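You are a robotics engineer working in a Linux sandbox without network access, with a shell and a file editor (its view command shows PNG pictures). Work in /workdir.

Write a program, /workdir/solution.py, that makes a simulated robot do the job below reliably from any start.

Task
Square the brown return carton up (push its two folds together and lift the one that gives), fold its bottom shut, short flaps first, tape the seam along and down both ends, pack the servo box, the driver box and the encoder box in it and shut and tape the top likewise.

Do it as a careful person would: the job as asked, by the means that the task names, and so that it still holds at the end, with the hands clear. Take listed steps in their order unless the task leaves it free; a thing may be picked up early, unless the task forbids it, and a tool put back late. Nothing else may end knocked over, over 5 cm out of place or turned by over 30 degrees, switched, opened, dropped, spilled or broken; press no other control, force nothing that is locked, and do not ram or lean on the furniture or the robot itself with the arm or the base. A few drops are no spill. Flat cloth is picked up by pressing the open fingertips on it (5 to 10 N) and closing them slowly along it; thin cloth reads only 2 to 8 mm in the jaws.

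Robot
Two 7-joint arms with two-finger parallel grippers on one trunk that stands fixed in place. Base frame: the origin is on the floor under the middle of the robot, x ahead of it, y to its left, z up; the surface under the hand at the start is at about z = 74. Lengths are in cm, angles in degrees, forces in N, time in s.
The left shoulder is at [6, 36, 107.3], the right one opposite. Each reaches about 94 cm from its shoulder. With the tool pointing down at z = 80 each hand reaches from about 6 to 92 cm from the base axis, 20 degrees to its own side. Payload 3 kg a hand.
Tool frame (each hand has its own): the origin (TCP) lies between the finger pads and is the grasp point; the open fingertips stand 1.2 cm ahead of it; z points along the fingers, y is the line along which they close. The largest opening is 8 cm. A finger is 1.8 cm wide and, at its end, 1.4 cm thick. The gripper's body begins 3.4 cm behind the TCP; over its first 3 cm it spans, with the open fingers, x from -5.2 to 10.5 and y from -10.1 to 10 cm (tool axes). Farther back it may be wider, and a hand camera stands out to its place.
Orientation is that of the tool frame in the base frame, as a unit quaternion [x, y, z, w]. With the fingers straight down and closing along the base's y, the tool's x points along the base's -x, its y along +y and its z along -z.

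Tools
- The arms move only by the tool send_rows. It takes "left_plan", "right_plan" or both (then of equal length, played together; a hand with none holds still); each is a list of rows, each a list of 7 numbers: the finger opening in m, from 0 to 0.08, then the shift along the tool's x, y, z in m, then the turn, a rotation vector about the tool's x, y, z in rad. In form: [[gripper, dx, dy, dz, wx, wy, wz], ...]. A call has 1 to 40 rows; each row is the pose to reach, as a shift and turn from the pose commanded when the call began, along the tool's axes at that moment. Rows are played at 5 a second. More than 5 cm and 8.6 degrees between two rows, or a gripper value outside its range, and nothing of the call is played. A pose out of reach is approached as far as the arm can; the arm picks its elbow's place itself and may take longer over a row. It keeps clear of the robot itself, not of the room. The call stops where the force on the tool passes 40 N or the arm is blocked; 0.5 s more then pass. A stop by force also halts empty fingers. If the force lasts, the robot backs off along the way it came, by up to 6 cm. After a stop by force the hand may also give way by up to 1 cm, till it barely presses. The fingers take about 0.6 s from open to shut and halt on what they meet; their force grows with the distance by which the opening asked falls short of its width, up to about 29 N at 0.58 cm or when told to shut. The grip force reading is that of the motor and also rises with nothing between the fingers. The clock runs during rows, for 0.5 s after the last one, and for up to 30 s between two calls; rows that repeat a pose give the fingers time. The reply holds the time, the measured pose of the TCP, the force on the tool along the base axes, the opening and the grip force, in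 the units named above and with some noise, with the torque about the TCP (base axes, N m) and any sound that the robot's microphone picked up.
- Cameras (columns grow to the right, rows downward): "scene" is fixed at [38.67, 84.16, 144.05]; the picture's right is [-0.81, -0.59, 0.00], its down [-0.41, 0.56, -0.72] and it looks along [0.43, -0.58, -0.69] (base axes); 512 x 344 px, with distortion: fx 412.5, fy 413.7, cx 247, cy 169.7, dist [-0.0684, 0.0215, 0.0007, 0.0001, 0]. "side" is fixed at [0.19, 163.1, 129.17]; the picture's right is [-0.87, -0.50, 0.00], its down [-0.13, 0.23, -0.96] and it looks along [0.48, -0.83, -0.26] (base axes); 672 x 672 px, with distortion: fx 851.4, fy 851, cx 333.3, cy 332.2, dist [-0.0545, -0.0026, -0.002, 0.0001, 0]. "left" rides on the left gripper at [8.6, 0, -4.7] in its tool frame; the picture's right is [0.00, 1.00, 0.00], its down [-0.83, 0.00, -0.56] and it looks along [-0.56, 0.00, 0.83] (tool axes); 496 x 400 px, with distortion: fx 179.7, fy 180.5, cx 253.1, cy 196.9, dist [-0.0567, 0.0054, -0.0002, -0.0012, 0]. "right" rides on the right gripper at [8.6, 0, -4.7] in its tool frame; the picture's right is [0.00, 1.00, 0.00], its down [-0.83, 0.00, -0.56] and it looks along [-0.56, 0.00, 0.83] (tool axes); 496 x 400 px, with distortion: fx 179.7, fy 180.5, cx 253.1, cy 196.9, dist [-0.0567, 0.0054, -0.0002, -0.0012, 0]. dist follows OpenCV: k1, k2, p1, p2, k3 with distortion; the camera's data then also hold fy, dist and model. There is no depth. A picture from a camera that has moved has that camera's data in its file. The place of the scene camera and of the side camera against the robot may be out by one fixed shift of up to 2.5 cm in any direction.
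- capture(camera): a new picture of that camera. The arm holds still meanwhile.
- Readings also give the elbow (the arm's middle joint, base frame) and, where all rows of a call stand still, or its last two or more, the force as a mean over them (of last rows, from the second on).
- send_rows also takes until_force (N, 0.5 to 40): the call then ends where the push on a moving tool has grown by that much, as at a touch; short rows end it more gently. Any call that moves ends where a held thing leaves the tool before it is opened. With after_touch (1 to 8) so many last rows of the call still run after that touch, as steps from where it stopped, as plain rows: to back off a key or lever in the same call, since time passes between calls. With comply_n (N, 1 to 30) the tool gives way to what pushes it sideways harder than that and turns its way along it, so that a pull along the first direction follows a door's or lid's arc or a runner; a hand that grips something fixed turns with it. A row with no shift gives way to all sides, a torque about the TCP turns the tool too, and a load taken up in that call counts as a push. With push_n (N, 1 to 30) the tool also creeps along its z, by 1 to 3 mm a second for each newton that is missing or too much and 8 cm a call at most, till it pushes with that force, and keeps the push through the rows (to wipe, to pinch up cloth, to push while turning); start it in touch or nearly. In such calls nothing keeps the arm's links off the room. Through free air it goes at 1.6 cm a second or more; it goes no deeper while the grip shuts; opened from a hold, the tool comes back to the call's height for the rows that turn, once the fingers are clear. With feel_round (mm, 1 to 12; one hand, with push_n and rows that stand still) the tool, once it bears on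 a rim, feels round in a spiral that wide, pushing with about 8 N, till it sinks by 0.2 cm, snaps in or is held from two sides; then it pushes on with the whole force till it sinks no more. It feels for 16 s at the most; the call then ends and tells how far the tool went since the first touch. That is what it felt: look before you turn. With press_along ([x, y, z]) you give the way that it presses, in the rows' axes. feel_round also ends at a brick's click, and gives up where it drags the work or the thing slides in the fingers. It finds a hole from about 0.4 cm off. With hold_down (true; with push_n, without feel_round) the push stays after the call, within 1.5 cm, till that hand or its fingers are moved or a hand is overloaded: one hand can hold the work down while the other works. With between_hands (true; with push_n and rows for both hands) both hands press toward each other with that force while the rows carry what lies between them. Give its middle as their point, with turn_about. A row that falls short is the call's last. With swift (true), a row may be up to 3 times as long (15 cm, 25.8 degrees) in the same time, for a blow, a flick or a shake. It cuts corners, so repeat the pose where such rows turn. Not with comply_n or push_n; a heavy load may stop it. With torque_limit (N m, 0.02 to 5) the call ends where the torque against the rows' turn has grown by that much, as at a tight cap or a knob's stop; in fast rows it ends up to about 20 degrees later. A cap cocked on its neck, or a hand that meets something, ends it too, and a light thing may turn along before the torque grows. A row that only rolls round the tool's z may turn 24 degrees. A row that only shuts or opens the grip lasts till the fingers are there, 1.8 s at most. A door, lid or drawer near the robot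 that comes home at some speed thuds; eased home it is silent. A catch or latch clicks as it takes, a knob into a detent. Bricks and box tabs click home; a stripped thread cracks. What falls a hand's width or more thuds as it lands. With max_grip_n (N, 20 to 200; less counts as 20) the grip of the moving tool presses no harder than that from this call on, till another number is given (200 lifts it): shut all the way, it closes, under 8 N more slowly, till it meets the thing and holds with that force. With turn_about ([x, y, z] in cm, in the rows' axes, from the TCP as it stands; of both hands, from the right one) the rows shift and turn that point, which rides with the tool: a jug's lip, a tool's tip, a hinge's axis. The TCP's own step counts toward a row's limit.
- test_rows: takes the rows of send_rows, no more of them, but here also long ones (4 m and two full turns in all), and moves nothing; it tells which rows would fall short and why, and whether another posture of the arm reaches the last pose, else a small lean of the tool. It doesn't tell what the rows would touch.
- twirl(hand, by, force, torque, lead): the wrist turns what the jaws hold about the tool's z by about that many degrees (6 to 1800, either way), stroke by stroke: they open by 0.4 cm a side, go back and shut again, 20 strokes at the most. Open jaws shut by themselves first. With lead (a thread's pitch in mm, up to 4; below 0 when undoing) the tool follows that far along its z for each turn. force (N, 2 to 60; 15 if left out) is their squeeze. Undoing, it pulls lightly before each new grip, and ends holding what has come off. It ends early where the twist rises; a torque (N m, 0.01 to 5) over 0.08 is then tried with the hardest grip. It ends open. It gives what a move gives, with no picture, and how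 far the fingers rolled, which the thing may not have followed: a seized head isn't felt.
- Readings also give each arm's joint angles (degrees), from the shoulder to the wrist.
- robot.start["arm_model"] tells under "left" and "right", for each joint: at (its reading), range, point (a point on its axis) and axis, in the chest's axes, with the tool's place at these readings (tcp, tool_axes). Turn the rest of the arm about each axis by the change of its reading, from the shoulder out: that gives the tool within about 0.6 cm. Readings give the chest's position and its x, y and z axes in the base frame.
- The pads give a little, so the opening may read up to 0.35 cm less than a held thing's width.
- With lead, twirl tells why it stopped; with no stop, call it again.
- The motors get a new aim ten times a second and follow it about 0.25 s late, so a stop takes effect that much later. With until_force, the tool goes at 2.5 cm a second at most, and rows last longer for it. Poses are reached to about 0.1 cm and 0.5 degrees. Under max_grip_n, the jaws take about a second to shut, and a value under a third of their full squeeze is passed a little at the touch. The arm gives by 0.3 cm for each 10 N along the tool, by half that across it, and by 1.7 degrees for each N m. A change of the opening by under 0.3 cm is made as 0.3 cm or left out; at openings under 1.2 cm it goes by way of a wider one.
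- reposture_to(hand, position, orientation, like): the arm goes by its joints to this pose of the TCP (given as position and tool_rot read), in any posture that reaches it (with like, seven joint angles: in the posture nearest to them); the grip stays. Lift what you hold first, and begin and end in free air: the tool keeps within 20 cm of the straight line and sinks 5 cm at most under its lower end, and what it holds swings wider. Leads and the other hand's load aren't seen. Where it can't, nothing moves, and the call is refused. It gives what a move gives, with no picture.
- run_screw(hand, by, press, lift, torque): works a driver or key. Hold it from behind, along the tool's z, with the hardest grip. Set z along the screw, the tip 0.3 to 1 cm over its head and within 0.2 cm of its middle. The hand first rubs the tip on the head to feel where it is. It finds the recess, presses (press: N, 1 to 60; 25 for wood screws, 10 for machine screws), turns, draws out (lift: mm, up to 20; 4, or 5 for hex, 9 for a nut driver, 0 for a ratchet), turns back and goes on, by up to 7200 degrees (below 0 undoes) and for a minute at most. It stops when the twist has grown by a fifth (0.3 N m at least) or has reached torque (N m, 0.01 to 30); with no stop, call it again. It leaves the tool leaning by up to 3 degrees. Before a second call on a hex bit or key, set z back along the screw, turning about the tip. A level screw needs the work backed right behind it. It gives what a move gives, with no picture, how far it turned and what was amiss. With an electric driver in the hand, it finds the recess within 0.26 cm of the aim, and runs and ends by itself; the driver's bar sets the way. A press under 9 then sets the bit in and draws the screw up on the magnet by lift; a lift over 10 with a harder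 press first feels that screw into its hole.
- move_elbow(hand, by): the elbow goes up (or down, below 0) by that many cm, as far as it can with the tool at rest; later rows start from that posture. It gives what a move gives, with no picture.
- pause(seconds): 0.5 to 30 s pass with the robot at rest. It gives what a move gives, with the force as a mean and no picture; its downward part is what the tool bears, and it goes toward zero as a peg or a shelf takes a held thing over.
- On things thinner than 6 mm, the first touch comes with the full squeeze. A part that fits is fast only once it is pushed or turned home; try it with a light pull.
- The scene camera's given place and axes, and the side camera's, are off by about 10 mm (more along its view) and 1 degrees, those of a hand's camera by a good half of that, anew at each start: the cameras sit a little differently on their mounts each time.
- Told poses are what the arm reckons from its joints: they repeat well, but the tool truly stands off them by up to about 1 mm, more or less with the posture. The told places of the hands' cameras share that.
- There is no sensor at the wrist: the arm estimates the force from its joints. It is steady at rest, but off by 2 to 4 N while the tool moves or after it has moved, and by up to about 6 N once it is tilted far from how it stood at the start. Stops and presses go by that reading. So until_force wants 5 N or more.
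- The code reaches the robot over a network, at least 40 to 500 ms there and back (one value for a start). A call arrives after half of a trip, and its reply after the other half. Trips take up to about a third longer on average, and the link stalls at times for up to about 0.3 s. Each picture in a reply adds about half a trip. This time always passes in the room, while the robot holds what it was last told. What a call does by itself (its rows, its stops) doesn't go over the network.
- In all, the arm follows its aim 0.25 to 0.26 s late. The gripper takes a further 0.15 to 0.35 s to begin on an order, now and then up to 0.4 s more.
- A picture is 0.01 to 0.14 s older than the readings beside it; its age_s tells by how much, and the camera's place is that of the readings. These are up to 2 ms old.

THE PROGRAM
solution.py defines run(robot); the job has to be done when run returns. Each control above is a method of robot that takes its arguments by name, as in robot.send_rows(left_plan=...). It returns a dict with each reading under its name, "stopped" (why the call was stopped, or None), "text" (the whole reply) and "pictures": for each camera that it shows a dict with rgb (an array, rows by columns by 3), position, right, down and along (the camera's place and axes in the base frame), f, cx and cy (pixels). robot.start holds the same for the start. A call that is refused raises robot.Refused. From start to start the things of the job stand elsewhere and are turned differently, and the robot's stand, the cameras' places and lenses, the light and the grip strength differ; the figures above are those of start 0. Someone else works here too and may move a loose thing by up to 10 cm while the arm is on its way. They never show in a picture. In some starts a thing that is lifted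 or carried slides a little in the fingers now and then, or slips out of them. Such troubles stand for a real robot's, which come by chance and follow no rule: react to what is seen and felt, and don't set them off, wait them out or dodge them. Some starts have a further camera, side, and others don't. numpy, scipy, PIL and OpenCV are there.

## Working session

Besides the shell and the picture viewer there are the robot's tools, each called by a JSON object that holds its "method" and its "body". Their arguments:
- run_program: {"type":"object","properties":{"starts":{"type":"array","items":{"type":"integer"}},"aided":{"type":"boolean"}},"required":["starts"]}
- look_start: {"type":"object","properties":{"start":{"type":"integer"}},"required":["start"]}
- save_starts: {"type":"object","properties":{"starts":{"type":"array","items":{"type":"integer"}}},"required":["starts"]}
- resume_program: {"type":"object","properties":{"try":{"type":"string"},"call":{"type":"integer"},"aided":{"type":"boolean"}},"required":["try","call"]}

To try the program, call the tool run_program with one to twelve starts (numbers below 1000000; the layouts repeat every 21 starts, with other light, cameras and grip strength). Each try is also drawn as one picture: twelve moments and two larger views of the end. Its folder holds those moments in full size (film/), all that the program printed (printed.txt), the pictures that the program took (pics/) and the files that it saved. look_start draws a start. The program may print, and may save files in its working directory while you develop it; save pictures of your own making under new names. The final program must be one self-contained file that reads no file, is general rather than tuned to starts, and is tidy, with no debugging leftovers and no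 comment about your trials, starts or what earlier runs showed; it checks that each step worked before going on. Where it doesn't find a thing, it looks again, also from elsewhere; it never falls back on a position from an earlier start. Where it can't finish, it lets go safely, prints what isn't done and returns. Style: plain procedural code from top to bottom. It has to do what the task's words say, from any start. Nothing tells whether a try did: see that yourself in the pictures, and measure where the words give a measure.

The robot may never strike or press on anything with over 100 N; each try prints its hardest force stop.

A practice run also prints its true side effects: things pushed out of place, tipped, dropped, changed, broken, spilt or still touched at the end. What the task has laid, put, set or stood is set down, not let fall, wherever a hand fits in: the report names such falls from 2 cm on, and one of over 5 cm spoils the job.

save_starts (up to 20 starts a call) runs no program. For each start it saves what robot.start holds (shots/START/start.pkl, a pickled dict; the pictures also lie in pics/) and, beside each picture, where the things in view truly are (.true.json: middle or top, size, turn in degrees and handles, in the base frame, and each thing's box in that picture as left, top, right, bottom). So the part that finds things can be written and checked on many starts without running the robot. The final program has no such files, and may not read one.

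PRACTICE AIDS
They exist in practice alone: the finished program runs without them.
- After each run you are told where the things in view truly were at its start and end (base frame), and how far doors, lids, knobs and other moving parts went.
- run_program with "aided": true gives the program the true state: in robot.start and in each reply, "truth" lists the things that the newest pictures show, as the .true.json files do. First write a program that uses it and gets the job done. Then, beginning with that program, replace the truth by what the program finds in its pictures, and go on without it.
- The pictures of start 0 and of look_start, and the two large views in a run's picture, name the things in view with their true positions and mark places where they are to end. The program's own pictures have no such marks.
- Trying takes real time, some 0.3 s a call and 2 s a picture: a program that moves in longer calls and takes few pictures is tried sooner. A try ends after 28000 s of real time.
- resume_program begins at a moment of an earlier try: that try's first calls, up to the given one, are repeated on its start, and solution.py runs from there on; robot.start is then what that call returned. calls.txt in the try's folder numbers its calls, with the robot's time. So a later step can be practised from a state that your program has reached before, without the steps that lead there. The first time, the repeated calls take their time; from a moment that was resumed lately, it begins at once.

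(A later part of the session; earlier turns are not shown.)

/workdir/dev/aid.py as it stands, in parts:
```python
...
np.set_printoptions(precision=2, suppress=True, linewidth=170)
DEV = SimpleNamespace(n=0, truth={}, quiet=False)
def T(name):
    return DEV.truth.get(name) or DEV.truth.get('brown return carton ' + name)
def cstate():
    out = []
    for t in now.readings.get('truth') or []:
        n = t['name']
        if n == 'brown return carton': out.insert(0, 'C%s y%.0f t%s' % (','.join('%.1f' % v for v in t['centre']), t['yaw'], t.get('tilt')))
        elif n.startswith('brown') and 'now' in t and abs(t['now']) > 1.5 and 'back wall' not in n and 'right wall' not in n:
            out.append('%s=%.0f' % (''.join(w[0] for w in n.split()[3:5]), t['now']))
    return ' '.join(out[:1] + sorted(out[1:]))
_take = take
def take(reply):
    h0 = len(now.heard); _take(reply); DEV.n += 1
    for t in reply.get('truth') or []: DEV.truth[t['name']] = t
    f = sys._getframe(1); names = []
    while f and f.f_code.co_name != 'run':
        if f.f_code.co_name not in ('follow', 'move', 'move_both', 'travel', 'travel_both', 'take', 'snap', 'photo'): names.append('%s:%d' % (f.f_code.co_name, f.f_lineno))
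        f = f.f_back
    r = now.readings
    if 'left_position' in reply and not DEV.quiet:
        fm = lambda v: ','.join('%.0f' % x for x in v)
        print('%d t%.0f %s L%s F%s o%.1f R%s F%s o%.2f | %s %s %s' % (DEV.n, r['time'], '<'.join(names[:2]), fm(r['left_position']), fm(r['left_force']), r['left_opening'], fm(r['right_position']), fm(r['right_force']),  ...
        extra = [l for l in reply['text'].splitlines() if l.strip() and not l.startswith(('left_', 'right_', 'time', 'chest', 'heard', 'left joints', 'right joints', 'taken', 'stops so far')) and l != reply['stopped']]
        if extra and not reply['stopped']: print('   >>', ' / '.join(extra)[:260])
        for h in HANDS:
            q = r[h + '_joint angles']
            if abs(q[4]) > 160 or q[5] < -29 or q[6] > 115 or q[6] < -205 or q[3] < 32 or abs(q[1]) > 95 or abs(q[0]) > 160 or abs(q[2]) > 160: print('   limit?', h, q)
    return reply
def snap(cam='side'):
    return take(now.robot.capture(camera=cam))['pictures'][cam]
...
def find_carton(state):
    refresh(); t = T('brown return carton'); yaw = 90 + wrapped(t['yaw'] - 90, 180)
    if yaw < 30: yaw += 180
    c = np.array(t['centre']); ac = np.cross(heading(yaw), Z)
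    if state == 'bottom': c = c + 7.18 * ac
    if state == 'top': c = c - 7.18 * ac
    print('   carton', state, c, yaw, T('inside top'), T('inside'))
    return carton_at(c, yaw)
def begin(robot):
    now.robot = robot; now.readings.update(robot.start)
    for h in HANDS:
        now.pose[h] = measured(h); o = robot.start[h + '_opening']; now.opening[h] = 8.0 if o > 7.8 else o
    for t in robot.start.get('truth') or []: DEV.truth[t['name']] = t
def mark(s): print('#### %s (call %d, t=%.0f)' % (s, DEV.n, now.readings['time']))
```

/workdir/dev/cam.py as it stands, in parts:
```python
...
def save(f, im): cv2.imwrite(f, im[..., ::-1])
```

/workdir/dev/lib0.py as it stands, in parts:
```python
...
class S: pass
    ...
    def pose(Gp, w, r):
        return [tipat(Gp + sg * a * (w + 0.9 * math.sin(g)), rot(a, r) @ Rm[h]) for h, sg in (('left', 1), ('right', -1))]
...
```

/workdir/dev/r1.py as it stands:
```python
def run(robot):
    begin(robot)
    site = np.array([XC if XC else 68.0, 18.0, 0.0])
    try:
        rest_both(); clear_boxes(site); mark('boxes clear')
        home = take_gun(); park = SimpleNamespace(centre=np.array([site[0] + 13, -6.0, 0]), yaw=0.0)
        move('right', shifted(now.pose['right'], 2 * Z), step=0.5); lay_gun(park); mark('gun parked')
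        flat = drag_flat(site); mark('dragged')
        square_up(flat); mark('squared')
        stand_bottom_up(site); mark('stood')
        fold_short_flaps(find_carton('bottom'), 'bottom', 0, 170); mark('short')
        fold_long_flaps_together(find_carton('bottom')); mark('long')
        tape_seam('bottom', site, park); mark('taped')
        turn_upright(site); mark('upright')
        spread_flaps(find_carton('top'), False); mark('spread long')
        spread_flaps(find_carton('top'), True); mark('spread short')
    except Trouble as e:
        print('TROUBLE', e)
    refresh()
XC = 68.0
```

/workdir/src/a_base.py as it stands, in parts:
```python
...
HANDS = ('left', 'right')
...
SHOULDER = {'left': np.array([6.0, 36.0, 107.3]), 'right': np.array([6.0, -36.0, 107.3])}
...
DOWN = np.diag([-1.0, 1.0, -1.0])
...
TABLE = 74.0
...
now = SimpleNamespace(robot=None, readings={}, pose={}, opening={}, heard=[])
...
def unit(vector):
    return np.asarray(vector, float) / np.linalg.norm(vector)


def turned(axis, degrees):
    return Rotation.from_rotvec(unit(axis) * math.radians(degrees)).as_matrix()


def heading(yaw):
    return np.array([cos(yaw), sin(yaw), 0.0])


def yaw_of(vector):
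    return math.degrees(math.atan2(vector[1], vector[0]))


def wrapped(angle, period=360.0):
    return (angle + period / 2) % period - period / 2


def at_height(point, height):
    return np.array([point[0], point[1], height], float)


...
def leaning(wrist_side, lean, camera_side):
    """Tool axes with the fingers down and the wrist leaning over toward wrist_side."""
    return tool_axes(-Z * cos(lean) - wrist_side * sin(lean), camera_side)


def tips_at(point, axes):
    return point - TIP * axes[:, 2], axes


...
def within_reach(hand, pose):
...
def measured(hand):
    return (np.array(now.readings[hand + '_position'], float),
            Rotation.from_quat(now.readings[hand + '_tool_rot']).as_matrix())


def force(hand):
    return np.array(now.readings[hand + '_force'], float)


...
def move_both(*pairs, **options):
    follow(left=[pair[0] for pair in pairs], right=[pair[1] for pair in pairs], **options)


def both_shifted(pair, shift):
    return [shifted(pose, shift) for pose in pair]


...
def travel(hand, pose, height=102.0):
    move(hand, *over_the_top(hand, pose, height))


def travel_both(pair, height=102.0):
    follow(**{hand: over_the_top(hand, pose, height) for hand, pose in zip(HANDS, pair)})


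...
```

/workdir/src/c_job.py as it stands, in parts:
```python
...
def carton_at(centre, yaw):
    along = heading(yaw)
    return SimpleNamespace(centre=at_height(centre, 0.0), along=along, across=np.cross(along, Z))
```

{"method": "run_program", "body": {"starts": [6], "aided": true}}

```text
start 6: the program crashed; ended at 24 s after 12 calls; force stops 0; side effects: none; picture: runs/036_start6/film.png
truly, at the start (base frame, cm): brown return carton middle [73.8, 34.0, 74.2], turned -99.0 degrees; servo box middle [65.6, 67.5, 76.1], turned 174.0 degrees; brown return carton inside top [69.9, 34.6, 81.3], turned -99.0 degrees; driver box middle [84.7, 67.3, 75.5], turned -116.0 degrees; encoder box middle [74.3, -18.6, 75.7], turned 60.0 degrees; brown return carton right bottom flap middle [63.5, 18.5, 74.4], turned to -0.0 degrees (shut 90.0, open 0.0); brown return carton back bottom flap middle [63.5, 21.5, 75.1], turned to 0.0 degrees (shut 90.0, open 0.0); brown return carton back wall middle [71.6, 20.2, 75.1], turned to 178.0 degrees (shut 90.0, open 0.0); brown return carton back top flap middle [79.6, 18.9, 75.1], turned to 0.0 degrees (shut 90.0, open 0.0); brown return carton front bottom flap middle [65.8, 35.3, 74.2], turned to 0.0 degrees (shut 90.0, open 0.0); red tape gun middle [82.2, -1.8, 76.9], turned 3.0 degrees; brown return carton left bottom flap middle [66.6, 38.2, 74.8], turned to 0.0 degrees (shut 90.0, open 0.0)
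truly, at the end (base frame, cm): brown return carton middle [73.8, 34.0, 74.2], turned -99.0 degrees; servo box middle [65.6, 67.5, 76.1], turned 174.0 degrees; brown return carton inside top [69.9, 34.6, 81.3], turned -99.0 degrees; driver box middle [84.7, 67.3, 75.5], turned -116.0 degrees; encoder box middle [65.0, -18.5, 75.7], turned 0.0 degrees; brown return carton left bottom flap middle [66.6, 38.2, 74.8], turned to 0.0 degrees (shut 90.0, open 0.0); brown return carton front bottom flap middle [65.8, 35.3, 74.2], turned to 0.0 degrees (shut 90.0, open 0.0); brown return carton left wall middle [74.3, 37.0, 74.8], turned to 2.0 degrees (shut 90.0, open 0.0); brown return carton back bottom flap middle [63.5, 21.5, 75.1], turned to 0.0 degrees (shut 90.0, open 0.0); brown return carton right bottom flap middle [63.5, 18.5, 74.4], turned to -0.0 degrees (shut 90.0, open 0.0); brown return carton back wall middle [71.6, 20.2, 75.1], turned to 178.0 degrees (shut 90.0, open 0.0)
truly, parts that move: brown return carton right bottom flap turns from 90 (shut) to 0 (open) degrees: -0 at the start, -0 to -0 on the way, -0 at the end; brown return carton back bottom flap turns from 90 (shut) to 0 (open) degrees: 0 at the start, 0 to 0 on the way, 0 at the end; brown return carton back wall turns from 90 (shut) to 0 (open) degrees: 178 at the start, 178 to 178 on the way, 178 at the end; brown return carton back top flap turns from 90 (shut) to 0 (open) degrees: 0 at the start, 0 to 0 on the way, 0 at the end; brown return carton front bottom flap turns from 90 (shut) to 0 (open) degrees: 0 at the start, 0 to 0 on the way, 0 at the end; brown return carton left bottom flap turns from 90 (shut) to 0 (open) degrees: 0 at the start, 0 to 0 on the way, 0 at the end; brown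 return carton left wall turns from 90 (shut) to 0 (open) degrees: 2 at the start, 2 to 2 on the way, 2 at the end
1 t3 rest_both:206 L50,46,105 F0,-1,0 o8.0 R50,-18,105 F-3,-1,2 o8.00 | C73.8,34.0,74.2 y-99 t0 lw=2  
2 t6 close_on_box:231<shift_box:247 L50,46,105 F-0,0,0 o8.0 R74,-19,82 F-0,-0,3 o6.80 | C73.8,34.0,74.2 y-99 t0 lw=2  
3 t8 close_on_box:232<shift_box:247 L50,46,105 F0,-0,0 o8.0 R74,-19,77 F-1,-0,2 o6.80 | C73.8,34.0,74.2 y-99 t0 lw=2  
4 t10 set_jaws:181<close_on_box:233 L50,46,105 F0,0,0 o8.0 R74,-19,77 F1,-0,2 o4.93 | C73.8,34.0,74.2 y-99 t0 lw=2  
5 t14 shift_box:250<clear_boxes:281 L50,46,105 F1,0,-0 o8.0 R65,-18,78 F-4,0,1 o4.93 | C73.8,34.0,74.2 y-99 t0 lw=2  
6 t15 shift_box:251<clear_boxes:281 L50,46,105 F1,0,-0 o8.0 R65,-18,77 F-2,-1,1 o4.93 | C73.8,34.0,74.2 y-99 t0 lw=2  
7 t17 set_jaws:181<shift_box:252 L50,46,105 F1,0,-0 o8.0 R65,-19,77 F-2,-1,2 o6.83 | C73.8,34.0,74.2 y-99 t0 lw=2  
8 t18 shift_box:253<clear_boxes:281 L50,46,105 F0,-0,-1 o8.0 R65,-19,85 F-1,-2,1 o6.83 | C73.8,34.0,74.2 y-99 t0 lw=2  
9 t22 rest:201<clear_boxes:283 L50,46,105 F1,-0,-0 o8.0 R50,-18,105 F-2,-1,2 o8.00 | C73.8,34.0,74.2 y-99 t0 lw=2  
#### boxes clear (call 9, t=22)
Traceback (most recent call last):
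  File "solution.py", line 703, in run
    home = take_gun(); park = SimpleNamespace(centre=np.array([site[0] + 13, -6.0, 0]), yaw=0.0)
  File "solution.py", line 324, in take_gun
    gun = find_gun()
  File "solution.py", line 680, in find_gun
    t = T('red tape gun'); return SimpleNamespace(centre=at_height(t['centre'], 0), yaw=t['yaw'])
                                                                   ~^^^^^^^^^^
TypeError: 'NoneType' object is not subscriptable
```

```bash
cd /workdir/dev; python3 - <<'E'
s=open('aid.py').read()
s=s.replace("DEV = SimpleNamespace(n=0, truth={}, quiet=False)","DEV = SimpleNamespace(n=0, truth={}, quiet=False, log=open('log.txt', 'w', buffering=1), k=0)\ndef log(*a): print(*a, file=DEV.log)")
s=s.replace("        print('%d t%.0f","        log('%d t%.0f").replace("print('   >>'","log('   >>'").replace("print('   limit?'","log('   limit?'").replace("print('   carton'","log('   carton'")
a=s.index("def snap(cam"); b=s.index("def begin(")
s=s[:a]+'''def snap(cam='side', tag=None):
    r = take(now.robot.capture(camera=cam)); pic = r['pictures'][cam]
    if tag:
        DEV.k += 1
        pickle.dump(dict(pic=pic, tag=tag, cam=cam, truth=dict(DEV.truth), fresh=[t['name'] for t in r.get('truth') or []], pose={h: measured(h) for h in HANDS}), open('look_%03d_%s_%s.pkl' % (DEV.k, tag, cam), 'wb'))
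    return pic
def refresh():
    for c in ('scene', 'side'): snap(c)
def hover(hand, target, height, spin=0.0, back=0.0):
    axes = turned(Z, spin) @ DOWN
    place = at_height(target, height) + back * axes[:, 0]
    while not within_reach(hand, (place, axes)): place = place + unit(at_height(SHOULDER[hand] - place, 0))
    return place, axes
def known(name):
    if not T(name): refresh()
    return T(name)
def find_box(name, close=False):
    t = known(name)
    hand = 'left' if t['centre'][1] > 18 else 'right'
    now.opening[hand] = 8.0
    travel(hand, hover(hand, t['centre'], TABLE + 16), TABLE + 28); snap(hand, name.split()[0])
    t = T(name); return SimpleNamespace(centre=at_height(t['centre'], 0), yaw=t['yaw'])
def find_gun():
    now.opening['right'] = 8.0
    t = T('red tape gun') or dict(centre=[78, 0, 0])
    travel('right', hover('right', t['centre'], TABLE + 22, back=3), TABLE + 28); snap('right', 'gun')
    t = T('red tape gun'); return SimpleNamespace(centre=at_height(t['centre'], 0), yaw=t['yaw'])
def find_flat():
    t = known('brown return carton'); now.opening['left'] = 8.0
    travel('left', hover('left', np.array(t['centre']) + 7 * heading(t['yaw']), TABLE + 24, back=1)); snap('left', 'flat')
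    t = T('brown return carton')
    return SimpleNamespace(centre=at_height(np.array(t['centre']) + 7 * heading(t['yaw']), 0), yaw=t['yaw'])
def true_carton(state):
    t = known('brown return carton'); yaw = 90 + wrapped(t['yaw'] - 90, 180)
    if yaw < 30: yaw += 180
    c = np.array(t['centre']); ac = np.cross(heading(yaw), Z)
    if state == 'bottom': c = c + 7.18 * ac
    if state == 'top': c = c - 7.18 * ac
    return carton_at(c, yaw)
def find_carton(state):
    now.opening.update(left=8.0, right=8.0)
    height = {'lying': 108, 'bottom': 113, 'top': 107}[state]
    travel_both([hover('left', SITE + [0, 6, 0], height, -15), hover('right', SITE + [-9, -22, 0], height - 3, 50)])
    snap('left', state); snap('right', state)
    if 'brown return carton' not in [t['name'] for t in now.readings['truth']]: refresh()
    c = true_carton(state); log('   carton', state, c.centre, yaw_of(c.along))
    return c
'''+s[b:]
s=s.replace("def mark(s): print(","def mark(s): log('####', s); print(").replace("(s, DEV.n, now.readings['time']))","(s, DEV.n, now.readings['time']), cstate())")
open('aid.py','w').write(s)
s=open('r1.py').read()
s=s.replace("site = np.array([XC if XC else 68.0, 18.0, 0.0])","site = SITE").replace("XC = 68.0","SITE = np.array([66.0, 18.0, 0.0])")
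open('r1.py','w').write(s)
E
./mk r1; python3 -c "import cv2; print(cv2.__version__, cv2.SIFT_create)"; nproc
```

```text
4.12.0 <built-in function SIFT_create>
2
```

{"method": "run_program", "body": {"starts": [6], "aided": true}}

```text
start 6: the program ran to its end; ended at 134 s after 63 calls; force stops 0; side effects: none; picture: runs/037_start6/film.png
truly, at the start (base frame, cm): brown return carton middle [73.8, 34.0, 74.2], turned -99.0 degrees; servo box middle [65.6, 67.5, 76.1], turned 174.0 degrees; brown return carton inside top [69.9, 34.6, 81.3], turned -99.0 degrees; driver box middle [84.7, 67.3, 75.5], turned -116.0 degrees; encoder box middle [74.3, -18.6, 75.7], turned 60.0 degrees; brown return carton right bottom flap middle [63.5, 18.5, 74.4], turned to -0.0 degrees (shut 90.0, open 0.0); brown return carton back bottom flap middle [63.5, 21.5, 75.1], turned to 0.0 degrees (shut 90.0, open 0.0); brown return carton back wall middle [71.6, 20.2, 75.1], turned to 178.0 degrees (shut 90.0, open 0.0); brown return carton back top flap middle [79.6, 18.9, 75.1], turned to 0.0 degrees (shut 90.0, open 0.0); brown return carton front bottom flap middle [65.8, 35.3, 74.2], turned to 0.0 degrees (shut 90.0, open 0.0); red tape gun middle [82.2, -1.8, 76.9], turned 3.0 degrees; brown return carton left bottom flap middle [66.6, 38.2, 74.8], turned to 0.0 degrees (shut 90.0, open 0.0)
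truly, at the end (base frame, cm): servo box middle [65.6, 67.5, 76.1], turned 174.0 degrees; brown return carton inside top [62.3, 18.6, 81.3], turned -90.0 degrees; driver box middle [84.7, 67.3, 75.5], turned -116.0 degrees; encoder box middle [62.9, -18.4, 75.7], turned 0.0 degrees; brown return carton back wall middle [66.3, 4.6, 75.1], turned to 178.0 degrees (shut 90.0, open 0.0); brown return carton left wall middle [66.2, 21.6, 74.8], turned to 2.0 degrees (shut 90.0, open 0.0); brown return carton back bottom flap middle [58.2, 4.6, 75.1], turned to 0.0 degrees (shut 90.0, open 0.0); brown return carton back top flap middle [74.5, 4.7, 75.1], turned to 0.0 degrees (shut 90.0, open 0.0); brown return carton left bottom flap middle [58.5, 21.6, 74.8], turned to 0.0 degrees (shut 90.0, open 0.0); brown return carton left top flap middle [74.0, 21.7, 74.8], turned to 0.0 degrees (shut 90.0, open 0.0); brown return carton front bottom flap middle [58.1, 18.6, 74.2], turned to 0.0 degrees (shut 90.0, open 0.0); brown return carton front top flap middle [74.4, 18.7, 74.2], turned to 0.0 degrees (shut 90.0, open 0.0); red tape gun middle [79.5, -6.7, 76.9], turned -7.0 degrees; carton leaflet middle [104.0, 34.4, 87.3], turned -93.0 degrees
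truly, parts that move: brown return carton right bottom flap turns from 90 (shut) to 0 (open) degrees: -0 at the start, -0 to -0 on the way, -0 at the end; brown return carton back bottom flap turns from 90 (shut) to 0 (open) degrees: 0 at the start, 0 to 0 on the way, 0 at the end; brown return carton back wall turns from 90 (shut) to 0 (open) degrees: 178 at the start, 178 to 178 on the way, 178 at the end; brown return carton back top flap turns from 90 (shut) to 0 (open) degrees: 0 at the start, 0 to 0 on the way, 0 at the end; brown return carton front bottom flap turns from 90 (shut) to 0 (open) degrees: 0 at the start, 0 to 0 on the way, 0 at the end; brown return carton left bottom flap turns from 90 (shut) to 0 (open) degrees: 0 at the start, 0 to 0 on the way, 0 at the end; brown return carton left wall turns from 90 (shut) to 0 (open) degrees: 2 at the start, 2 to 2 on the way, 2 at the end; brown return carton left top flap turns from 90 (shut) to 0 (open) degrees: 0 at the start, 0 to 0 on the way, 0 at the end
#### boxes clear (call 17, t=36) C73.8,34.0,74.2 y-99 t0 lw=2
#### gun parked (call 28, t=57) C73.8,34.0,74.2 y-99 t0 lw=2
#### dragged (call 36, t=73) C66.1,25.1,74.2 y-90 t0 lw=2
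#### squared (call 48, t=106) C66.2,18.6,74.2 y-90 t0 lw=2
TROUBLE the carton was not felt between the hands
```

```bash
cd /workdir/runs/037_start6; sed -n 18,62p log.txt | cut -c1-170
```

```text
22 t46 set_jaws:181<take_gun:329 L78,65,90 F1,-1,-0 o8.0 R78,-4,77 F-0,-0,1 o2.21 | C73.8,34.0,74.2 y-99 t0 lw=2  
23 t48  L78,65,90 F1,-1,-0 o8.0 R78,-4,79 F-2,0,-4 o2.21 | C73.8,34.0,74.2 y-99 t0 lw=2  
24 t49 lay_gun:336 L78,65,90 F1,-1,-0 o8.0 R75,-8,79 F1,-0,-4 o2.21 | C73.8,34.0,74.2 y-99 t0 lw=2  
25 t51 lay_gun:337 L78,65,90 F1,-1,-0 o8.0 R75,-8,77 F-1,0,-4 o2.21 | C73.8,34.0,74.2 y-99 t0 lw=2  
26 t52 set_jaws:181<lay_gun:338 L78,65,90 F1,-1,-0 o8.0 R75,-8,77 F-1,0,0 o4.99 | C73.8,34.0,74.2 y-99 t0 lw=2  
27 t54 lay_gun:339 L78,65,90 F1,-1,-0 o8.0 R75,-8,85 F-3,0,2 o4.99 | C73.8,34.0,74.2 y-99 t0 lw=2  
28 t57 rest:201<lay_gun:340 L78,65,90 F0,-0,-0 o8.0 R50,-18,105 F-1,2,2 o8.00 | C73.8,34.0,74.2 y-99 t0 lw=2  
#### gun parked
29 t61 find_flat:698<drag_flat:357 L72,27,98 F0,-0,-0 o8.0 R50,-18,105 F-1,1,1 o8.00 | C73.8,34.0,74.2 y-99 t0 lw=2  
31 t64 drag_flat:364 L73,27,78 F0,-1,1 o8.0 R50,-18,105 F0,1,1 o8.00 | C73.8,34.0,74.2 y-99 t0 lw=2  
32 t66 drag_flat:365 L73,27,76 F0,-0,0 o8.0 R50,-18,105 F-0,1,2 o8.00 | C73.9,34.0,74.2 y-99 t0 lw=2  stopped in row 1 (left hand): the force on the tool changed by as mu
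33 t69 drag_flat:368 L66,18,76 F1,3,11 o8.0 R50,-18,105 F-0,1,2 o8.00 | C66.2,25.1,74.2 y-90 t0 lw=2  
34 t70 drag_flat:369 L66,18,88 F1,0,-1 o8.0 R50,-18,105 F-1,1,1 o8.00 | C66.1,25.1,74.2 y-90 t0 lw=2  
35 t73 find_flat:698<drag_flat:357 L65,18,98 F1,1,-1 o8.0 R50,-18,105 F-1,1,1 o8.00 | C66.1,25.1,74.2 y-90 t0 lw=2  
#### dragged
37 t78 square_up:396 L66,38,81 F-0,-2,0 o4.0 R66,-2,82 F-1,-0,3 o4.00 | C66.1,25.1,74.2 y-90 t0 lw=2  
38 t80 square_up:397 L66,38,76 F1,-2,0 o4.0 R66,-2,76 F-4,-3,6 o4.00 | C66.1,25.1,74.2 y-90 t0 lw=2  
39 t82 square_up:398 L66,36,75 F1,6,-1 o4.0 R66,-0,76 F-4,-9,5 o4.00 | C66.2,25.2,74.2 y-90 t0 lw=2  
40 t84 square_up:399 L66,36,75 F1,-0,-1 o4.0 R66,1,77 F-2,-2,1 o4.00 | C66.2,24.6,74.2 y-90 t0 lw=2  
41 t85 square_up:401 L66,35,76 F1,-1,-1 o4.0 R66,1,77 F-3,-1,2 o4.00 | C66.2,24.4,74.2 y-90 t0 lw=2  
42 t86 square_up:401 L66,35,76 F1,-0,-1 o4.0 R66,1,77 F-2,-1,2 o4.00 | C66.2,24.3,74.2 y-90 t0 lw=2  
43 t87 square_up:401 L66,35,76 F1,-0,-1 o4.0 R66,1,77 F-2,-1,1 o4.00 | C66.2,24.2,74.2 y-90 t0 lw=2  
44 t88 square_up:401 L66,35,76 F1,-0,-1 o4.0 R66,1,77 F-3,-1,2 o4.00 | C66.2,24.1,74.2 y-90 t0 lw=2  
45 t92 sweep:392<square_up:402 L66,32,76 F2,-1,1 o4.0 R66,0,84 F-3,2,2 o4.00 | C66.2,21.4,74.2 y-90 t0 lw=2  
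46 t99 sweep:392<square_up:403 L66,28,82 F0,-2,0 o4.0 R66,12,87 F-3,-2,2 o4.00 | C66.2,18.6,74.2 y-90 t0 lw=2  
47 t103 sweep:392<square_up:404 L66,29,76 F0,-2,-0 o4.0 R66,6,89 F-3,0,2 o4.00 | C66.2,18.6,74.2 y-90 t0 lw=2  
48 t106 square_up:406 L66,32,76 F-0,-1,-2 o4.0 R66,-0,92 F-2,1,1 o4.00 | C66.2,18.6,74.2 y-90 t0 lw=2  
#### squared
49 t113 find_carton:711<stand_bottom_up:440 L66,24,108 F0,-0,-0 o8.0 R57,-4,105 F-2,-1,1 o8.00 | C66.2,18.6,74.2 y-90 t0 lw=2  
   carton lying [66.2 18.6  0. ] 90.0
52 t121 roll_over:422<stand_bottom_up:441 L66,34,96 F-1,-3,-1 o4.0 R66,3,96 F-3,-1,3 o4.00 | C66.2,18.6,74.2 y-90 t0 lw=2  
53 t123 roll_over:423<stand_bottom_up:441 L66,33,84 F-1,-2,-0 o4.0 R66,4,84 F-4,-1,2 o4.00 | C66.2,18.6,74.2 y-90 t0 lw=2  
54 t124 roll_over:424<stand_bottom_up:441 L66,31,84 F-0,-2,-0 o4.0 R66,6,84 F-2,-4,2 o4.00 | C66.2,18.6,74.2 y-90 t0 lw=2  
55 t126 roll_over:427<stand_bottom_up:441 L66,30,84 F0,-2,0 o4.0 R66,7,84 F-2,-4,2 o4.00 | C66.2,18.6,74.2 y-90 t0 lw=2  
56 t127 roll_over:427<stand_bottom_up:441 L66,30,84 F0,-2,1 o4.0 R66,7,84 F-1,-4,2 o4.00 | C66.2,18.6,74.2 y-90 t0 lw=2  
57 t128 roll_over:427<stand_bottom_up:441 L66,30,84 F-0,-2,0 o4.0 R66,7,84 F-1,-5,2 o4.00 | C66.2,18.6,74.2 y-90 t0 lw=2  
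58 t129 roll_over:427<stand_bottom_up:441 L66,30,84 F-0,-2,0 o4.0 R66,8,84 F-1,-4,2 o4.00 | C66.2,18.6,74.2 y-90 t0 lw=2  
59 t130 roll_over:427<stand_bottom_up:441 L66,29,84 F-0,-3,1 o4.0 R66,8,84 F-1,-4,3 o4.00 | C66.2,18.6,74.2 y-90 t0 lw=2  
60 t131 roll_over:427<stand_bottom_up:441 L66,29,84 F-0,-2,0 o4.0 R66,8,84 F-1,-4,2 o4.00 | C66.2,18.6,74.2 y-90 t0 lw=2  
61 t132 roll_over:427<stand_bottom_up:441 L66,29,84 F-1,-2,1 o4.0 R66,8,84 F-2,-3,2 o4.00 | C66.2,18.6,74.2 y-90 t0 lw=2  
```

```bash
cd /workdir/runs; head -8 015_start6/printed.txt | cut -c1-170; echo; head -12 013_start6/printed.txt | cut -c1-170; echo; cat 012_start6/printed.txt | cut -c1-170 | head -24; cat ../dev/e8.py; ls 037_start6/film | head -30
```

```text
in C[67.3, 32.9, 74.2] y-91 t0 bbf=0 btf=0 bw=178 fbf=0 ftf=0 lbf=0 ltf=0 lw=2 rbf=-0 rw=2 | FL [-0.3, 3.4, -1.3] FR [-2.2, -5.3, 3.0]
up C[67.3, 32.9, 74.5] y-91 t1 bbf=0 btf=0 bw=178 fbf=0 ftf=0 lbf=0 ltf=0 lw=2 rbf=-0 rw=2 | FL [-0.1, 7.7, -1.6] FR [-2.3, -8.9, 0.8]
up -0.8 C[67.3, 32.9, 74.3] y-91 t1 bbf=0 btf=0 bw=175 fbf=0 ftf=0 lbf=0 ltf=0 lw=5 rbf=-0 rw=5 | FL [0.0, 10.7, -1.8] FR [-1.9, -11.4, 1.6]
th 40 C[67.3, 29.7, 74.4] y-91 t1 bbf=0 btf=0 bw=138 fbf=0 ftf=0 lbf=0 ltf=0 lw=42 rbf=-0 rw=42 | FL [0.4, 8.3, -2.5] FR [-1.8, -8.3, 5.9]
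th 60 C[67.2, 25.9, 74.5] y-91 t2 bbf=0 btf=0 bw=117 fbf=0 ftf=0 lbf=0 ltf=0 lw=63 rbf=-0 rw=63 | FL [0.7, 5.2, -1.3] FR [-1.8, -6.9, 6.9]
th 88 C[67.2, 25.7, 75.0] y-91 t5 bbf=0 btf=0 bw=88 fbf=0 ftf=0 lbf=0 ltf=0 lw=92 rbf=-0 rw=92 | FL [0.3, 2.2, -2.3] FR [-3.6, -6.2, 8.9]
th 60 C[67.2, 25.7, 74.5] y-91 t2 bbf=0 btf=0 bw=116 fbf=0 ftf=0 lbf=0 ltf=0 lw=64 rbf=-0 rw=64 | FL [0.4, 2.2, -1.9] FR [-2.9, -4.7, 10.6]
th 25 C[67.3, 31.5, 74.3] y-91 t1 bbf=0 btf=0 bw=153 fbf=0 ftf=0 lbf=0 ltf=0 lw=27 rbf=-0 rw=27 | FL [1.5, 7.5, 0.9] FR [-1.5, -14.6, 8.8]

--- 10 0.03 20 0.25 (array([ 0.2, -1. , -0.3]), array([-1.4, -1.6,  3.3]))
d 0.60 up 0.0 F 0.4 wall 2.0 tilt 0
d 0.72 up 0.0 F 0.2 wall 2.0 tilt 0
d 0.84 up 0.0 F 1.4 wall 2.0 tilt 0
d 0.96 up 0.0 F 3.4 wall 2.0 tilt 0
d 1.08 up 0.0 F 4.7 wall 2.0 tilt 0
d 1.20 up 0.6 F 6.8 wall 2.0 tilt 1
d 1.32 up 1.2 F 7.6 wall 2.0 tilt 2
d 1.44 up 1.2 F 9.0 wall 2.0 tilt 2
d 1.56 up 1.2 F 11.3 wall 6.8 tilt 0
th 10 C[67.2, 32.7, 74.2] y-91 t0 bbf=0 btf=0 bw=170 fbf=0 ftf=0 lbf=0 ltf=0 lw=10 rbf=-0 | FL [-0.4, 12.0, -1.1] FR [-2.1, -11.6, 2.3]
th 15 C[67.3, 32.5, 74.2] y-91 t0 bbf=0 btf=0 bw=165 fbf=0 ftf=0 lbf=0 ltf=0 lw=15 rbf=-0 | FL [-0.3, 12.3, -1.9] FR [-2.0, -11.9, 1.4]

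   stopped: stopped in row 2 (left hand): the force on the tool changed by as much as was asked; the commanded pose now lies on the row's line, as far along as the tool g
pressed l t=11.0 p [72.75, 27.09, 76.42] F [3.1, -1.1, 5.8] M [0.04, 0.24, 0.13] op 7.98 gf 0.1 q [-13.6, 50.7, 23.6, 94.6, -27.9, 40.6, 15.1]
pressed r t=11.0 p [50.01, -9.92, 100.06] F [-0.5, -0.5, 2.0] M [0.07, 0.07, -0.03] op 8.0 gf 0.0 q [31.1, -1.1, -0.5, 131.0, 0.0, 50.1, 30.7]
drag C[67.4, 33.0, 74.2] y-91 t0 bbf=0 btf=0 bw=178 fbf=0 ftf=0 lbf=0 ltf=0 lw=2 rbf=-0 | FL [2.5, 0.7, 8.1] FR [-0.5, -0.4, 1.9]
 C[67.2, 33.0, 74.2] y-91 t0 bbf=0 btf=0 bw=178 fbf=0 ftf=0 lbf=0 ltf=0 lw=2 rbf=-0 | FL [-0.9, 0.2, -1.1] FR [-1.3, -1.1, 2.6]
down l t=20.7 p [67.39, 45.95, 75.65] F [0.5, -1.0, 0.5] M [0.04, 0.09, -0.07] op 4.0 gf 0.1 q [-57.3, 60.0, 47.2, 102.5, -30.0, 43.2, -91.7]
down r t=20.7 p [66.72, 6.11, 75.67] F [-1.1, -1.2, 2.3] M [0.27, -0.05, -0.16] op 4.0 gf 0.2 q [33.4, 55.5, -0.3, 83.9, 32.1, 33.1, 98.3]
 C[67.2, 33.0, 74.2] y-91 t0 bbf=0 btf=0 bw=178 fbf=0 ftf=0 lbf=0 ltf=0 lw=2 rbf=-0 | FL [0.5, -1.0, 0.5] FR [-1.1, -1.2, 2.3]
in 1.00 C[67.2, 33.0, 74.2] y-91 t0 bbf=0 btf=0 bw=178 fbf=0 ftf=0 lbf=0 ltf=0 lw=2 rbf=-0 | FL [1.1, -0.5, -0.5] FR [-0.7, -1.9, 2.4]
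in 1.15 C[67.2, 33.0, 74.2] y-91 t0 bbf=0 btf=0 bw=178 fbf=0 ftf=0 lbf=0 ltf=0 lw=2 rbf=-0 | FL [0.8, -1.0, -0.6] FR [0.1, -1.9, 2.6]
in 1.30 C[67.2, 33.0, 74.2] y-91 t0 bbf=0 btf=0 bw=178 fbf=0 ftf=0 lbf=0 ltf=0 lw=2 rbf=-0 | FL [0.7, -1.2, -0.5] FR [0.1, -1.9, 1.8]
in 1.45 C[67.2, 33.0, 74.2] y-91 t0 bbf=0 btf=0 bw=178 fbf=0 ftf=0 lbf=0 ltf=0 lw=2 rbf=-0 | FL [0.6, -1.1, -0.6] FR [0.0, -2.1, 2.1]
in 1.60 C[67.2, 33.0, 74.2] y-91 t0 bbf=0 btf=0 bw=178 fbf=0 ftf=0 lbf=0 ltf=0 lw=2 rbf=-0 | FL [0.3, -1.3, -0.6] FR [-0.5, -2.2, 1.4]
in 1.75 C[67.2, 33.1, 74.2] y-91 t0 bbf=0 btf=0 bw=178 fbf=0 ftf=0 lbf=0 ltf=0 lw=2 rbf=-0 | FL [0.0, -1.2, -0.4] FR [-0.3, -2.5, 1.0]
in 1.90 C[67.2, 33.1, 74.2] y-91 t0 bbf=0 btf=0 bw=178 fbf=0 ftf=0 lbf=0 ltf=0 lw=2 rbf=-0 | FL [0.0, -0.1, -0.2] FR [-0.1, -3.3, 1.0]
in 2.05 C[67.2, 33.2, 74.2] y-91 t0 bbf=0 btf=0 bw=178 fbf=0 ftf=0 lbf=0 ltf=0 lw=2 rbf=-0 | FL [-0.7, 1.9, 0.3] FR [-0.2, -5.2, 0.8]
in 2.20 C[67.2, 33.2, 74.2] y-91 t0 bbf=0 btf=0 bw=178 fbf=0 ftf=0 lbf=0 ltf=0 lw=2 rbf=-0 | FL [-0.5, 2.7, 1.0] FR [-0.3, -7.6, 1.4]
in 2.35 C[67.3, 33.3, 74.2] y-91 t0 bbf=0 btf=0 bw=178 fbf=0 ftf=0 lbf=0 ltf=0 lw=2 rbf=-0 | FL [-1.0, 5.4, 2.2] FR [-0.3, -9.9, 2.0]
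in 2.50 C[67.3, 33.4, 74.2] y-91 t0 bbf=0 btf=0 bw=178 fbf=0 ftf=0 lbf=0 ltf=0 lw=2 rbf=-0 | FL [-1.4, 6.5, 3.7] FR [-0.6, -11.8, 2.5]
th 4 C[67.3, 33.4, 74.3] y-91 t1 bbf=0 btf=0 bw=178 fbf=0 ftf=0 lbf=0 ltf=0 lw=2 rbf=-0 | FL [-1.0, 6.5, 3.2] FR [0.3, -10.0, -0.7]
th 7 C[67.3, 33.4, 74.5] y-91 t2 bbf=0 btf=0 bw=178 fbf=0 ftf=0 lbf=0 ltf=0 lw=2 rbf=-0 | FL [-0.8, 7.5, 3.2] FR [-1.8, -8.1, -0.2]
th 10 C[67.3, 33.4, 74.7] y-91 t3 bbf=0 btf=0 bw=178 fbf=0 ftf=0 lbf=0 ltf=0 lw=2 rbf=-0 | FL [-0.7, 7.3, 3.7] FR [-2.6, -6.7, 1.2]
th 15 C[67.3, 33.3, 75.1] y-91 t5 bbf=0 btf=0 bw=178 fbf=0 ftf=0 lbf=0 ltf=0 lw=2 rbf=-0 | FL [0.1, 8.2, 4.4] FR [-3.8, -8.6, 2.4]
th 20 C[67.3, 33.1, 75.4] y-91 t7 bbf=0 btf=0 bw=178 fbf=0 ftf=0 lbf=0 ltf=0 lw=2 rbf=-0 | FL [0.8, 8.5, 4.7] FR [-2.2, -11.4, 1.9]
def wall():
    for n in ('left wall', 'right wall'):
        if T(n): return T(n)['now']
    if T('back wall'): return 180 - T('back wall')['now']
def run(robot):
    init(robot); snap('scene')
    for (aL, hL, aR, hR) in [(10, 0.03, 20, 0.25), (3, 0.03, 20, 0.25), (10, 0.03, 25, 0.35), (10, 0.03, 12, 0.2), (0, 0.05, 0, 0.2)]:
        c = T('brown return carton'); C = np.array(c['centre']); yaw = c['yaw']
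        e = rot(Z, yaw) @ X
        RL = tilt(yaw, aL, -e); RR = tilt(yaw + 180, aR, -e)
        L0 = C - 11.6 * e; R0 = C + 25.6 * e
        L0[2] = 74 + hL + 0.9 * math.sin(math.radians(aL)); R0[2] = 74 + hR + 0.9 * math.sin(math.radians(aR))
        st.grip['left'] = st.grip['right'] = 4
        if st.cmd['left'][0][2] > 80: go2(tipat(L0 + 8 * Z, RL), tipat(R0 + 8 * Z, RR))
        go2(tipat(L0, RL), tipat(R0, RR), step=2)
        F0 = np.array(st.last['left_force']), np.array(st.last['right_force']); print('---', aL, hL, aR, hR, F0)
        def F(): return ((np.array(st.last['right_force']) - F0[1]) @ e - (np.array(st.last['left_force']) - F0[0]) @ e) / 2
        up = 0
        for d in np.arange(0.6, 2.0, 0.12):
            go2(tipat(L0 + d * e, RL), tipat(R0 - d * e + up * Z, RR)); print('d %.2f up %.1f F %.1f wall %.1f tilt %s' % (d, up, F(), wall(), T('brown return carton')['tilt']))
            if st.last['stopped'] or F() > 26 or wall() > 4: break
            if F() > 4: up = min(1.2, up + 0.6)
        if wall() > 4: break
        go2(tipat(L0 + 0.8 * e, RL), tipat(R0 - 0.8 * e, RR)); go2(tipat(L0, RL), tipat(R0, RR))
    else: return
    Lp = L0 + d * e; Rp = R0 - d * e
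    for th in [10, 15, 20, 30, 40, 50, 60, 70]:
        a = math.radians(th)
        go2(tipat(Lp + e * 14 * (1 - math.cos(a)), tilt(yaw, min(22, th), -e)), tipat(Rp + Z * 14 * (math.sin(a) - 0.035), RR), step=1); cstate('th %d' % th)
        if st.last['stopped']: break
        if th in (20, 70): snap('side'); snap('right')
    go2((st.cmd['left'][0] - 3 * e, st.cmd['left'][1]), (st.cmd['right'][0] + 5 * e + 2 * Z, RR), step=1); cstate('released')
    took(robot.pause(seconds=5)); cstate('5s'); snap('side')
00_0s.png
01_14s.png
02_25s.png
03_39s.png
04_51s.png
05_64s.png
06_70s.png
07_84s.png
08_99s.png
09_113s.png
10_128s.png
11_134s.png
```

```bash
cd /workdir/dev; cat > r2.py <<'E'
SITE = np.array([66.0, 18.0, 0.0])
def wall():
    if T('left wall'): return T('left wall')['now']
def run(robot):
    begin(robot); refresh(); DEV.quiet = True
    now.opening.update(left=4.0, right=4.0)
    first = True
    trials = [(10, 0.37, 20, h) for h in (0.86, 0.76, 0.66)] + [(10, 0.37, 12, h) for h in (0.86, 0.74, 0.62, 0.5)] + \
        [(10, hl, 12, 0.7) for hl in (0.3, 0.5, 0.62)] + [(4, hl, 12, 0.7) for hl in (0.15, 0.3, 0.45)] + [(10, 0.37, 5, h) for h in (0.8, 0.6)] + [(10, 0.37, 28, h) for h in (0.88,)]
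    for aL, hL, aR, hR in trials:
        t = T('brown return carton'); e = heading(t['yaw']); c = np.array(t['centre']) + 7 * e
        RL, RR = leaning(-e, aL, -e), leaning(e, aR, -e)
        def P(gap, lift=0):
            return (tips_at(at_height(c - (17 + gap) * e, TABLE + hL) + 0.9 * RL[:, 0], RL), tips_at(at_height(c + (17 + gap) * e, TABLE + hR + lift) - 0.9 * RR[:, 0], RR))
        if first: travel_both(both_shifted(P(1.2), 4 * Z), TABLE + 12); first = False
        move_both(both_shifted(P(1.2), 2 * Z), P(1.2), step=1.5); move_both(P(0.4), step=0.4)
        f0 = force('right') - force('left'); z = [measured(h)[0][2] - now.pose[h][0][2] for h in HANDS]
        out = []
        for gap, lift in ((-0.2, 0), (-0.4, 0), (-0.5, 0.5), (-0.6, 1.0), (-0.7, 1.2), (-0.8, 1.2), (-0.9, 1.2), (-1.0, 1.2), (-1.1, 1.2), (-1.25, 1.2)):
            move_both(P(gap, lift), step=0.25); f = (force('right') - force('left') - f0) @ e / 2
            out.append('%.0f/%.0f' % (f, wall()))
            if wall() > 4 or f > 24 or (gap < -0.55 and f < 2): break
        print((aL, hL, aR, hR), 'dz %.2f %.2f' % tuple(z), *out)
        move_both(P(-0.3, 0.3), P(1.2, 0.3), step=0.5)
E
./mk r2
```

```text
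(no output)
```

{"method": "resume_program", "body": {"try": "037_start6", "call": 36, "aided": true}}

```text
start 6: the program crashed; ended at 169 s after 63 calls; force stops 1, the hardest at 40 N; side effects: none; picture: runs/038_start6/film.png
truly, at the start (base frame, cm): brown return carton middle [73.8, 34.0, 74.2], turned -99.0 degrees; servo box middle [65.6, 67.5, 76.1], turned 174.0 degrees; brown return carton inside top [69.9, 34.6, 81.3], turned -99.0 degrees; driver box middle [84.7, 67.3, 75.5], turned -116.0 degrees; encoder box middle [74.3, -18.6, 75.7], turned 60.0 degrees; brown return carton right bottom flap middle [63.5, 18.5, 74.4], turned to -0.0 degrees (shut 90.0, open 0.0); brown return carton back bottom flap middle [63.5, 21.5, 75.1], turned to 0.0 degrees (shut 90.0, open 0.0); brown return carton back wall middle [71.6, 20.2, 75.1], turned to 178.0 degrees (shut 90.0, open 0.0); brown return carton back top flap middle [79.6, 18.9, 75.1], turned to 0.0 degrees (shut 90.0, open 0.0); brown return carton front bottom flap middle [65.8, 35.3, 74.2], turned to 0.0 degrees (shut 90.0, open 0.0); red tape gun middle [82.2, -1.8, 76.9], turned 3.0 degrees; brown return carton left bottom flap middle [66.6, 38.2, 74.8], turned to 0.0 degrees (shut 90.0, open 0.0)
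truly, at the end (base frame, cm): brown return carton middle [66.1, 24.1, 74.2], turned -90.0 degrees; servo box middle [65.6, 67.5, 76.1], turned 174.0 degrees; brown return carton inside top [62.2, 24.1, 81.3], turned -90.0 degrees; driver box middle [84.7, 67.3, 75.5], turned -116.0 degrees; encoder box middle [62.9, -18.4, 75.7], turned 0.0 degrees; brown return carton left wall middle [66.1, 27.1, 74.8], turned to 2.0 degrees (shut 90.0, open 0.0); brown return carton left bottom flap middle [58.4, 27.1, 74.8], turned to 0.0 degrees (shut 90.0, open 0.0); brown return carton left top flap middle [73.9, 27.1, 74.8], turned to 0.0 degrees (shut 90.0, open 0.0); brown return carton back wall middle [66.1, 10.1, 75.1], turned to 178.0 degrees (shut 90.0, open 0.0); brown return carton front bottom flap middle [58.0, 24.1, 74.2], turned to 0.0 degrees (shut 90.0, open 0.0); brown return carton back bottom flap middle [58.0, 10.1, 75.1], turned to 0.0 degrees (shut 90.0, open 0.0); brown return carton front top flap middle [74.2, 24.1, 74.2], turned to 0.0 degrees (shut 90.0, open 0.0); brown return carton back top flap middle [74.2, 10.1, 75.1], turned to 0.0 degrees (shut 90.0, open 0.0); red tape gun middle [79.9, -6.2, 76.9], turned -7.0 degrees; carton leaflet middle [104.0, 34.4, 87.3], turned -93.0 degrees
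truly, parts that move: brown return carton right bottom flap turns from 90 (shut) to 0 (open) degrees: -0 at the start, -0 to -0 on the way, -0 at the end; brown return carton back bottom flap turns from 90 (shut) to 0 (open) degrees: 0 at the start, 0 to 0 on the way, 0 at the end; brown return carton back wall turns from 90 (shut) to 0 (open) degrees: 178 at the start, 173.2 to 178 on the way, 178 at the end; brown return carton back top flap turns from 90 (shut) to 0 (open) degrees: 0 at the start, 0 to 0 on the way, 0 at the end; brown return carton front bottom flap turns from 90 (shut) to 0 (open) degrees: 0 at the start, 0 to 0 on the way, 0 at the end; brown return carton left bottom flap turns from 90 (shut) to 0 (open) degrees: 0 at the start, 0 to 0 on the way, 0 at the end; brown return carton left wall turns from 90 (shut) to 0 (open) degrees: 2 at the start, 2 to 6.8 on the way, 2 at the end; brown return carton left top flap turns from 90 (shut) to 0 (open) degrees: 0 at the start, 0 to 0 on the way, 0 at the end
(10, 0.37, 20, 0.86) dz 0.04 0.22 2/2 5/2 3/2 -0/2
(10, 0.37, 20, 0.76) dz 0.03 0.20 2/2 5/2 4/2 -0/2
(10, 0.37, 20, 0.66) dz 0.03 0.21 2/2 6/2 6/2 8/2 10/2 10/5
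(10, 0.37, 12, 0.86) dz 0.05 0.05 2/2 5/2 7/2 9/2 10/2 12/7
(10, 0.37, 12, 0.74) dz 0.09 0.05 3/2 6/2 8/2 9/2 9/2 12/7
(10, 0.37, 12, 0.62) dz 0.07 0.01 3/2 7/2 8/2 10/2 11/2 13/6
(10, 0.37, 12, 0.5) dz 0.02 0.02 4/2 7/2 8/2 9/2 10/2 13/6
Traceback (most recent call last):
  File "solution.py", line 737, in run
    move_both(both_shifted(P(1.2), 2 * Z), P(1.2), step=1.5); move_both(P(0.4), step=0.4)
    ~~~~~~~~~^^^^^^^^^^^^^^^^^^^^^^^^^^^^^^^^^^^^^^^^^^^^^^^
  File "solution.py", line 172, in move_both
    follow(left=[pair[0] for pair in pairs], right=[pair[1] for pair in pairs], **options)
    ~~~~~~^^^^^^^^^^^^^^^^^^^^^^^^^^^^^^^^^^^^^^^^^^^^^^^^^^^^^^^^^^^^^^^^^^^^^^^^^^^^^^^^
  File "solution.py", line 163, in follow
    raise Trouble(stopped or 'the %s hand fell short of its place' % short[0])
<run_path>.Trouble: stopped in row 4 (left hand): the force on the tool passed its limit at 40 N (the readings are from after the stop); the commanded pose is now the measured one
```

```bash
cd /workdir/dev; python3 - <<'E'
s=open('r2.py').read()
a=s.index("    trials ="); b=s.index("    for aL, hL")
s=s[:a]+"    trials = [(10, hl, 12, 0.68) for hl in (0.5, 0.62, 0.75)] + [(4, hl, 12, 0.68) for hl in (0.62, 0.48, 0.35, 0.24)] + [(6, 0.38, 6, h) for h in (1.0, 0.85, 0.65, 0.45, 0.33)]\n"+s[b:]
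s=s.replace("move_both(both_shifted(P(1.2), 2 * Z), P(1.2), step=1.5); move_both(P(0.4), step=0.4)","move_both(both_shifted(P(1.2), 0.8 * Z), step=1.5); move_both(P(0.4), step=0.2)")
open('r2.py','w').write(s)
s=open('aid.py').read()
s=s.replace("    return ' '.join(out[:1] + sorted(out[1:]))","""    moved = []
    for t in now.readings.get('truth') or []:
        n = t['name']
        if not n.startswith('brown'):
            v = (tuple(t['centre']), t['yaw'], t.get('tilt'))
            if DEV.seen.setdefault(n, v) != v: moved.append('[%s %s y%.0f t%s]' % (n[:5], ','.join('%.1f' % x for x in v[0]), v[1], v[2])); DEV.seen[n] = v
    return ' '.join(out[:1] + sorted(out[1:]) + moved)""").replace("k=0)","k=0, seen={})")
s=s.replace("fm(r['left_position'])","f1(r['left_position'])").replace("fm(r['right_position'])","f1(r['right_position'])").replace("        fm = lambda","        f1 = lambda v: ','.join('%.1f' % x for x in v)\n        fm = lambda")
open('aid.py','w').write(s)
E
./mk r2; python3 - <<'E'
import pickle,glob
from cam import *
d=pickle.load(open(glob.glob('/workdir/runs/037_start6/look_*gun*')[0],'rb'))
import os
ims=[]
for f in sorted(glob.glob('/workdir/runs/037_start6/look_*'))[:8]:
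    d=pickle.load(open(f,'rb')); im=d['pic']['rgb'].copy(); cv2.putText(im,os.path.basename(f)[5:-4],(3,16),0,.6,(255,255,0),2); ims.append(im)
save('../view/a.png',np.vstack([np.hstack(ims[:3]),np.hstack(ims[4:7])]))
E
```

```text
(no output)
```

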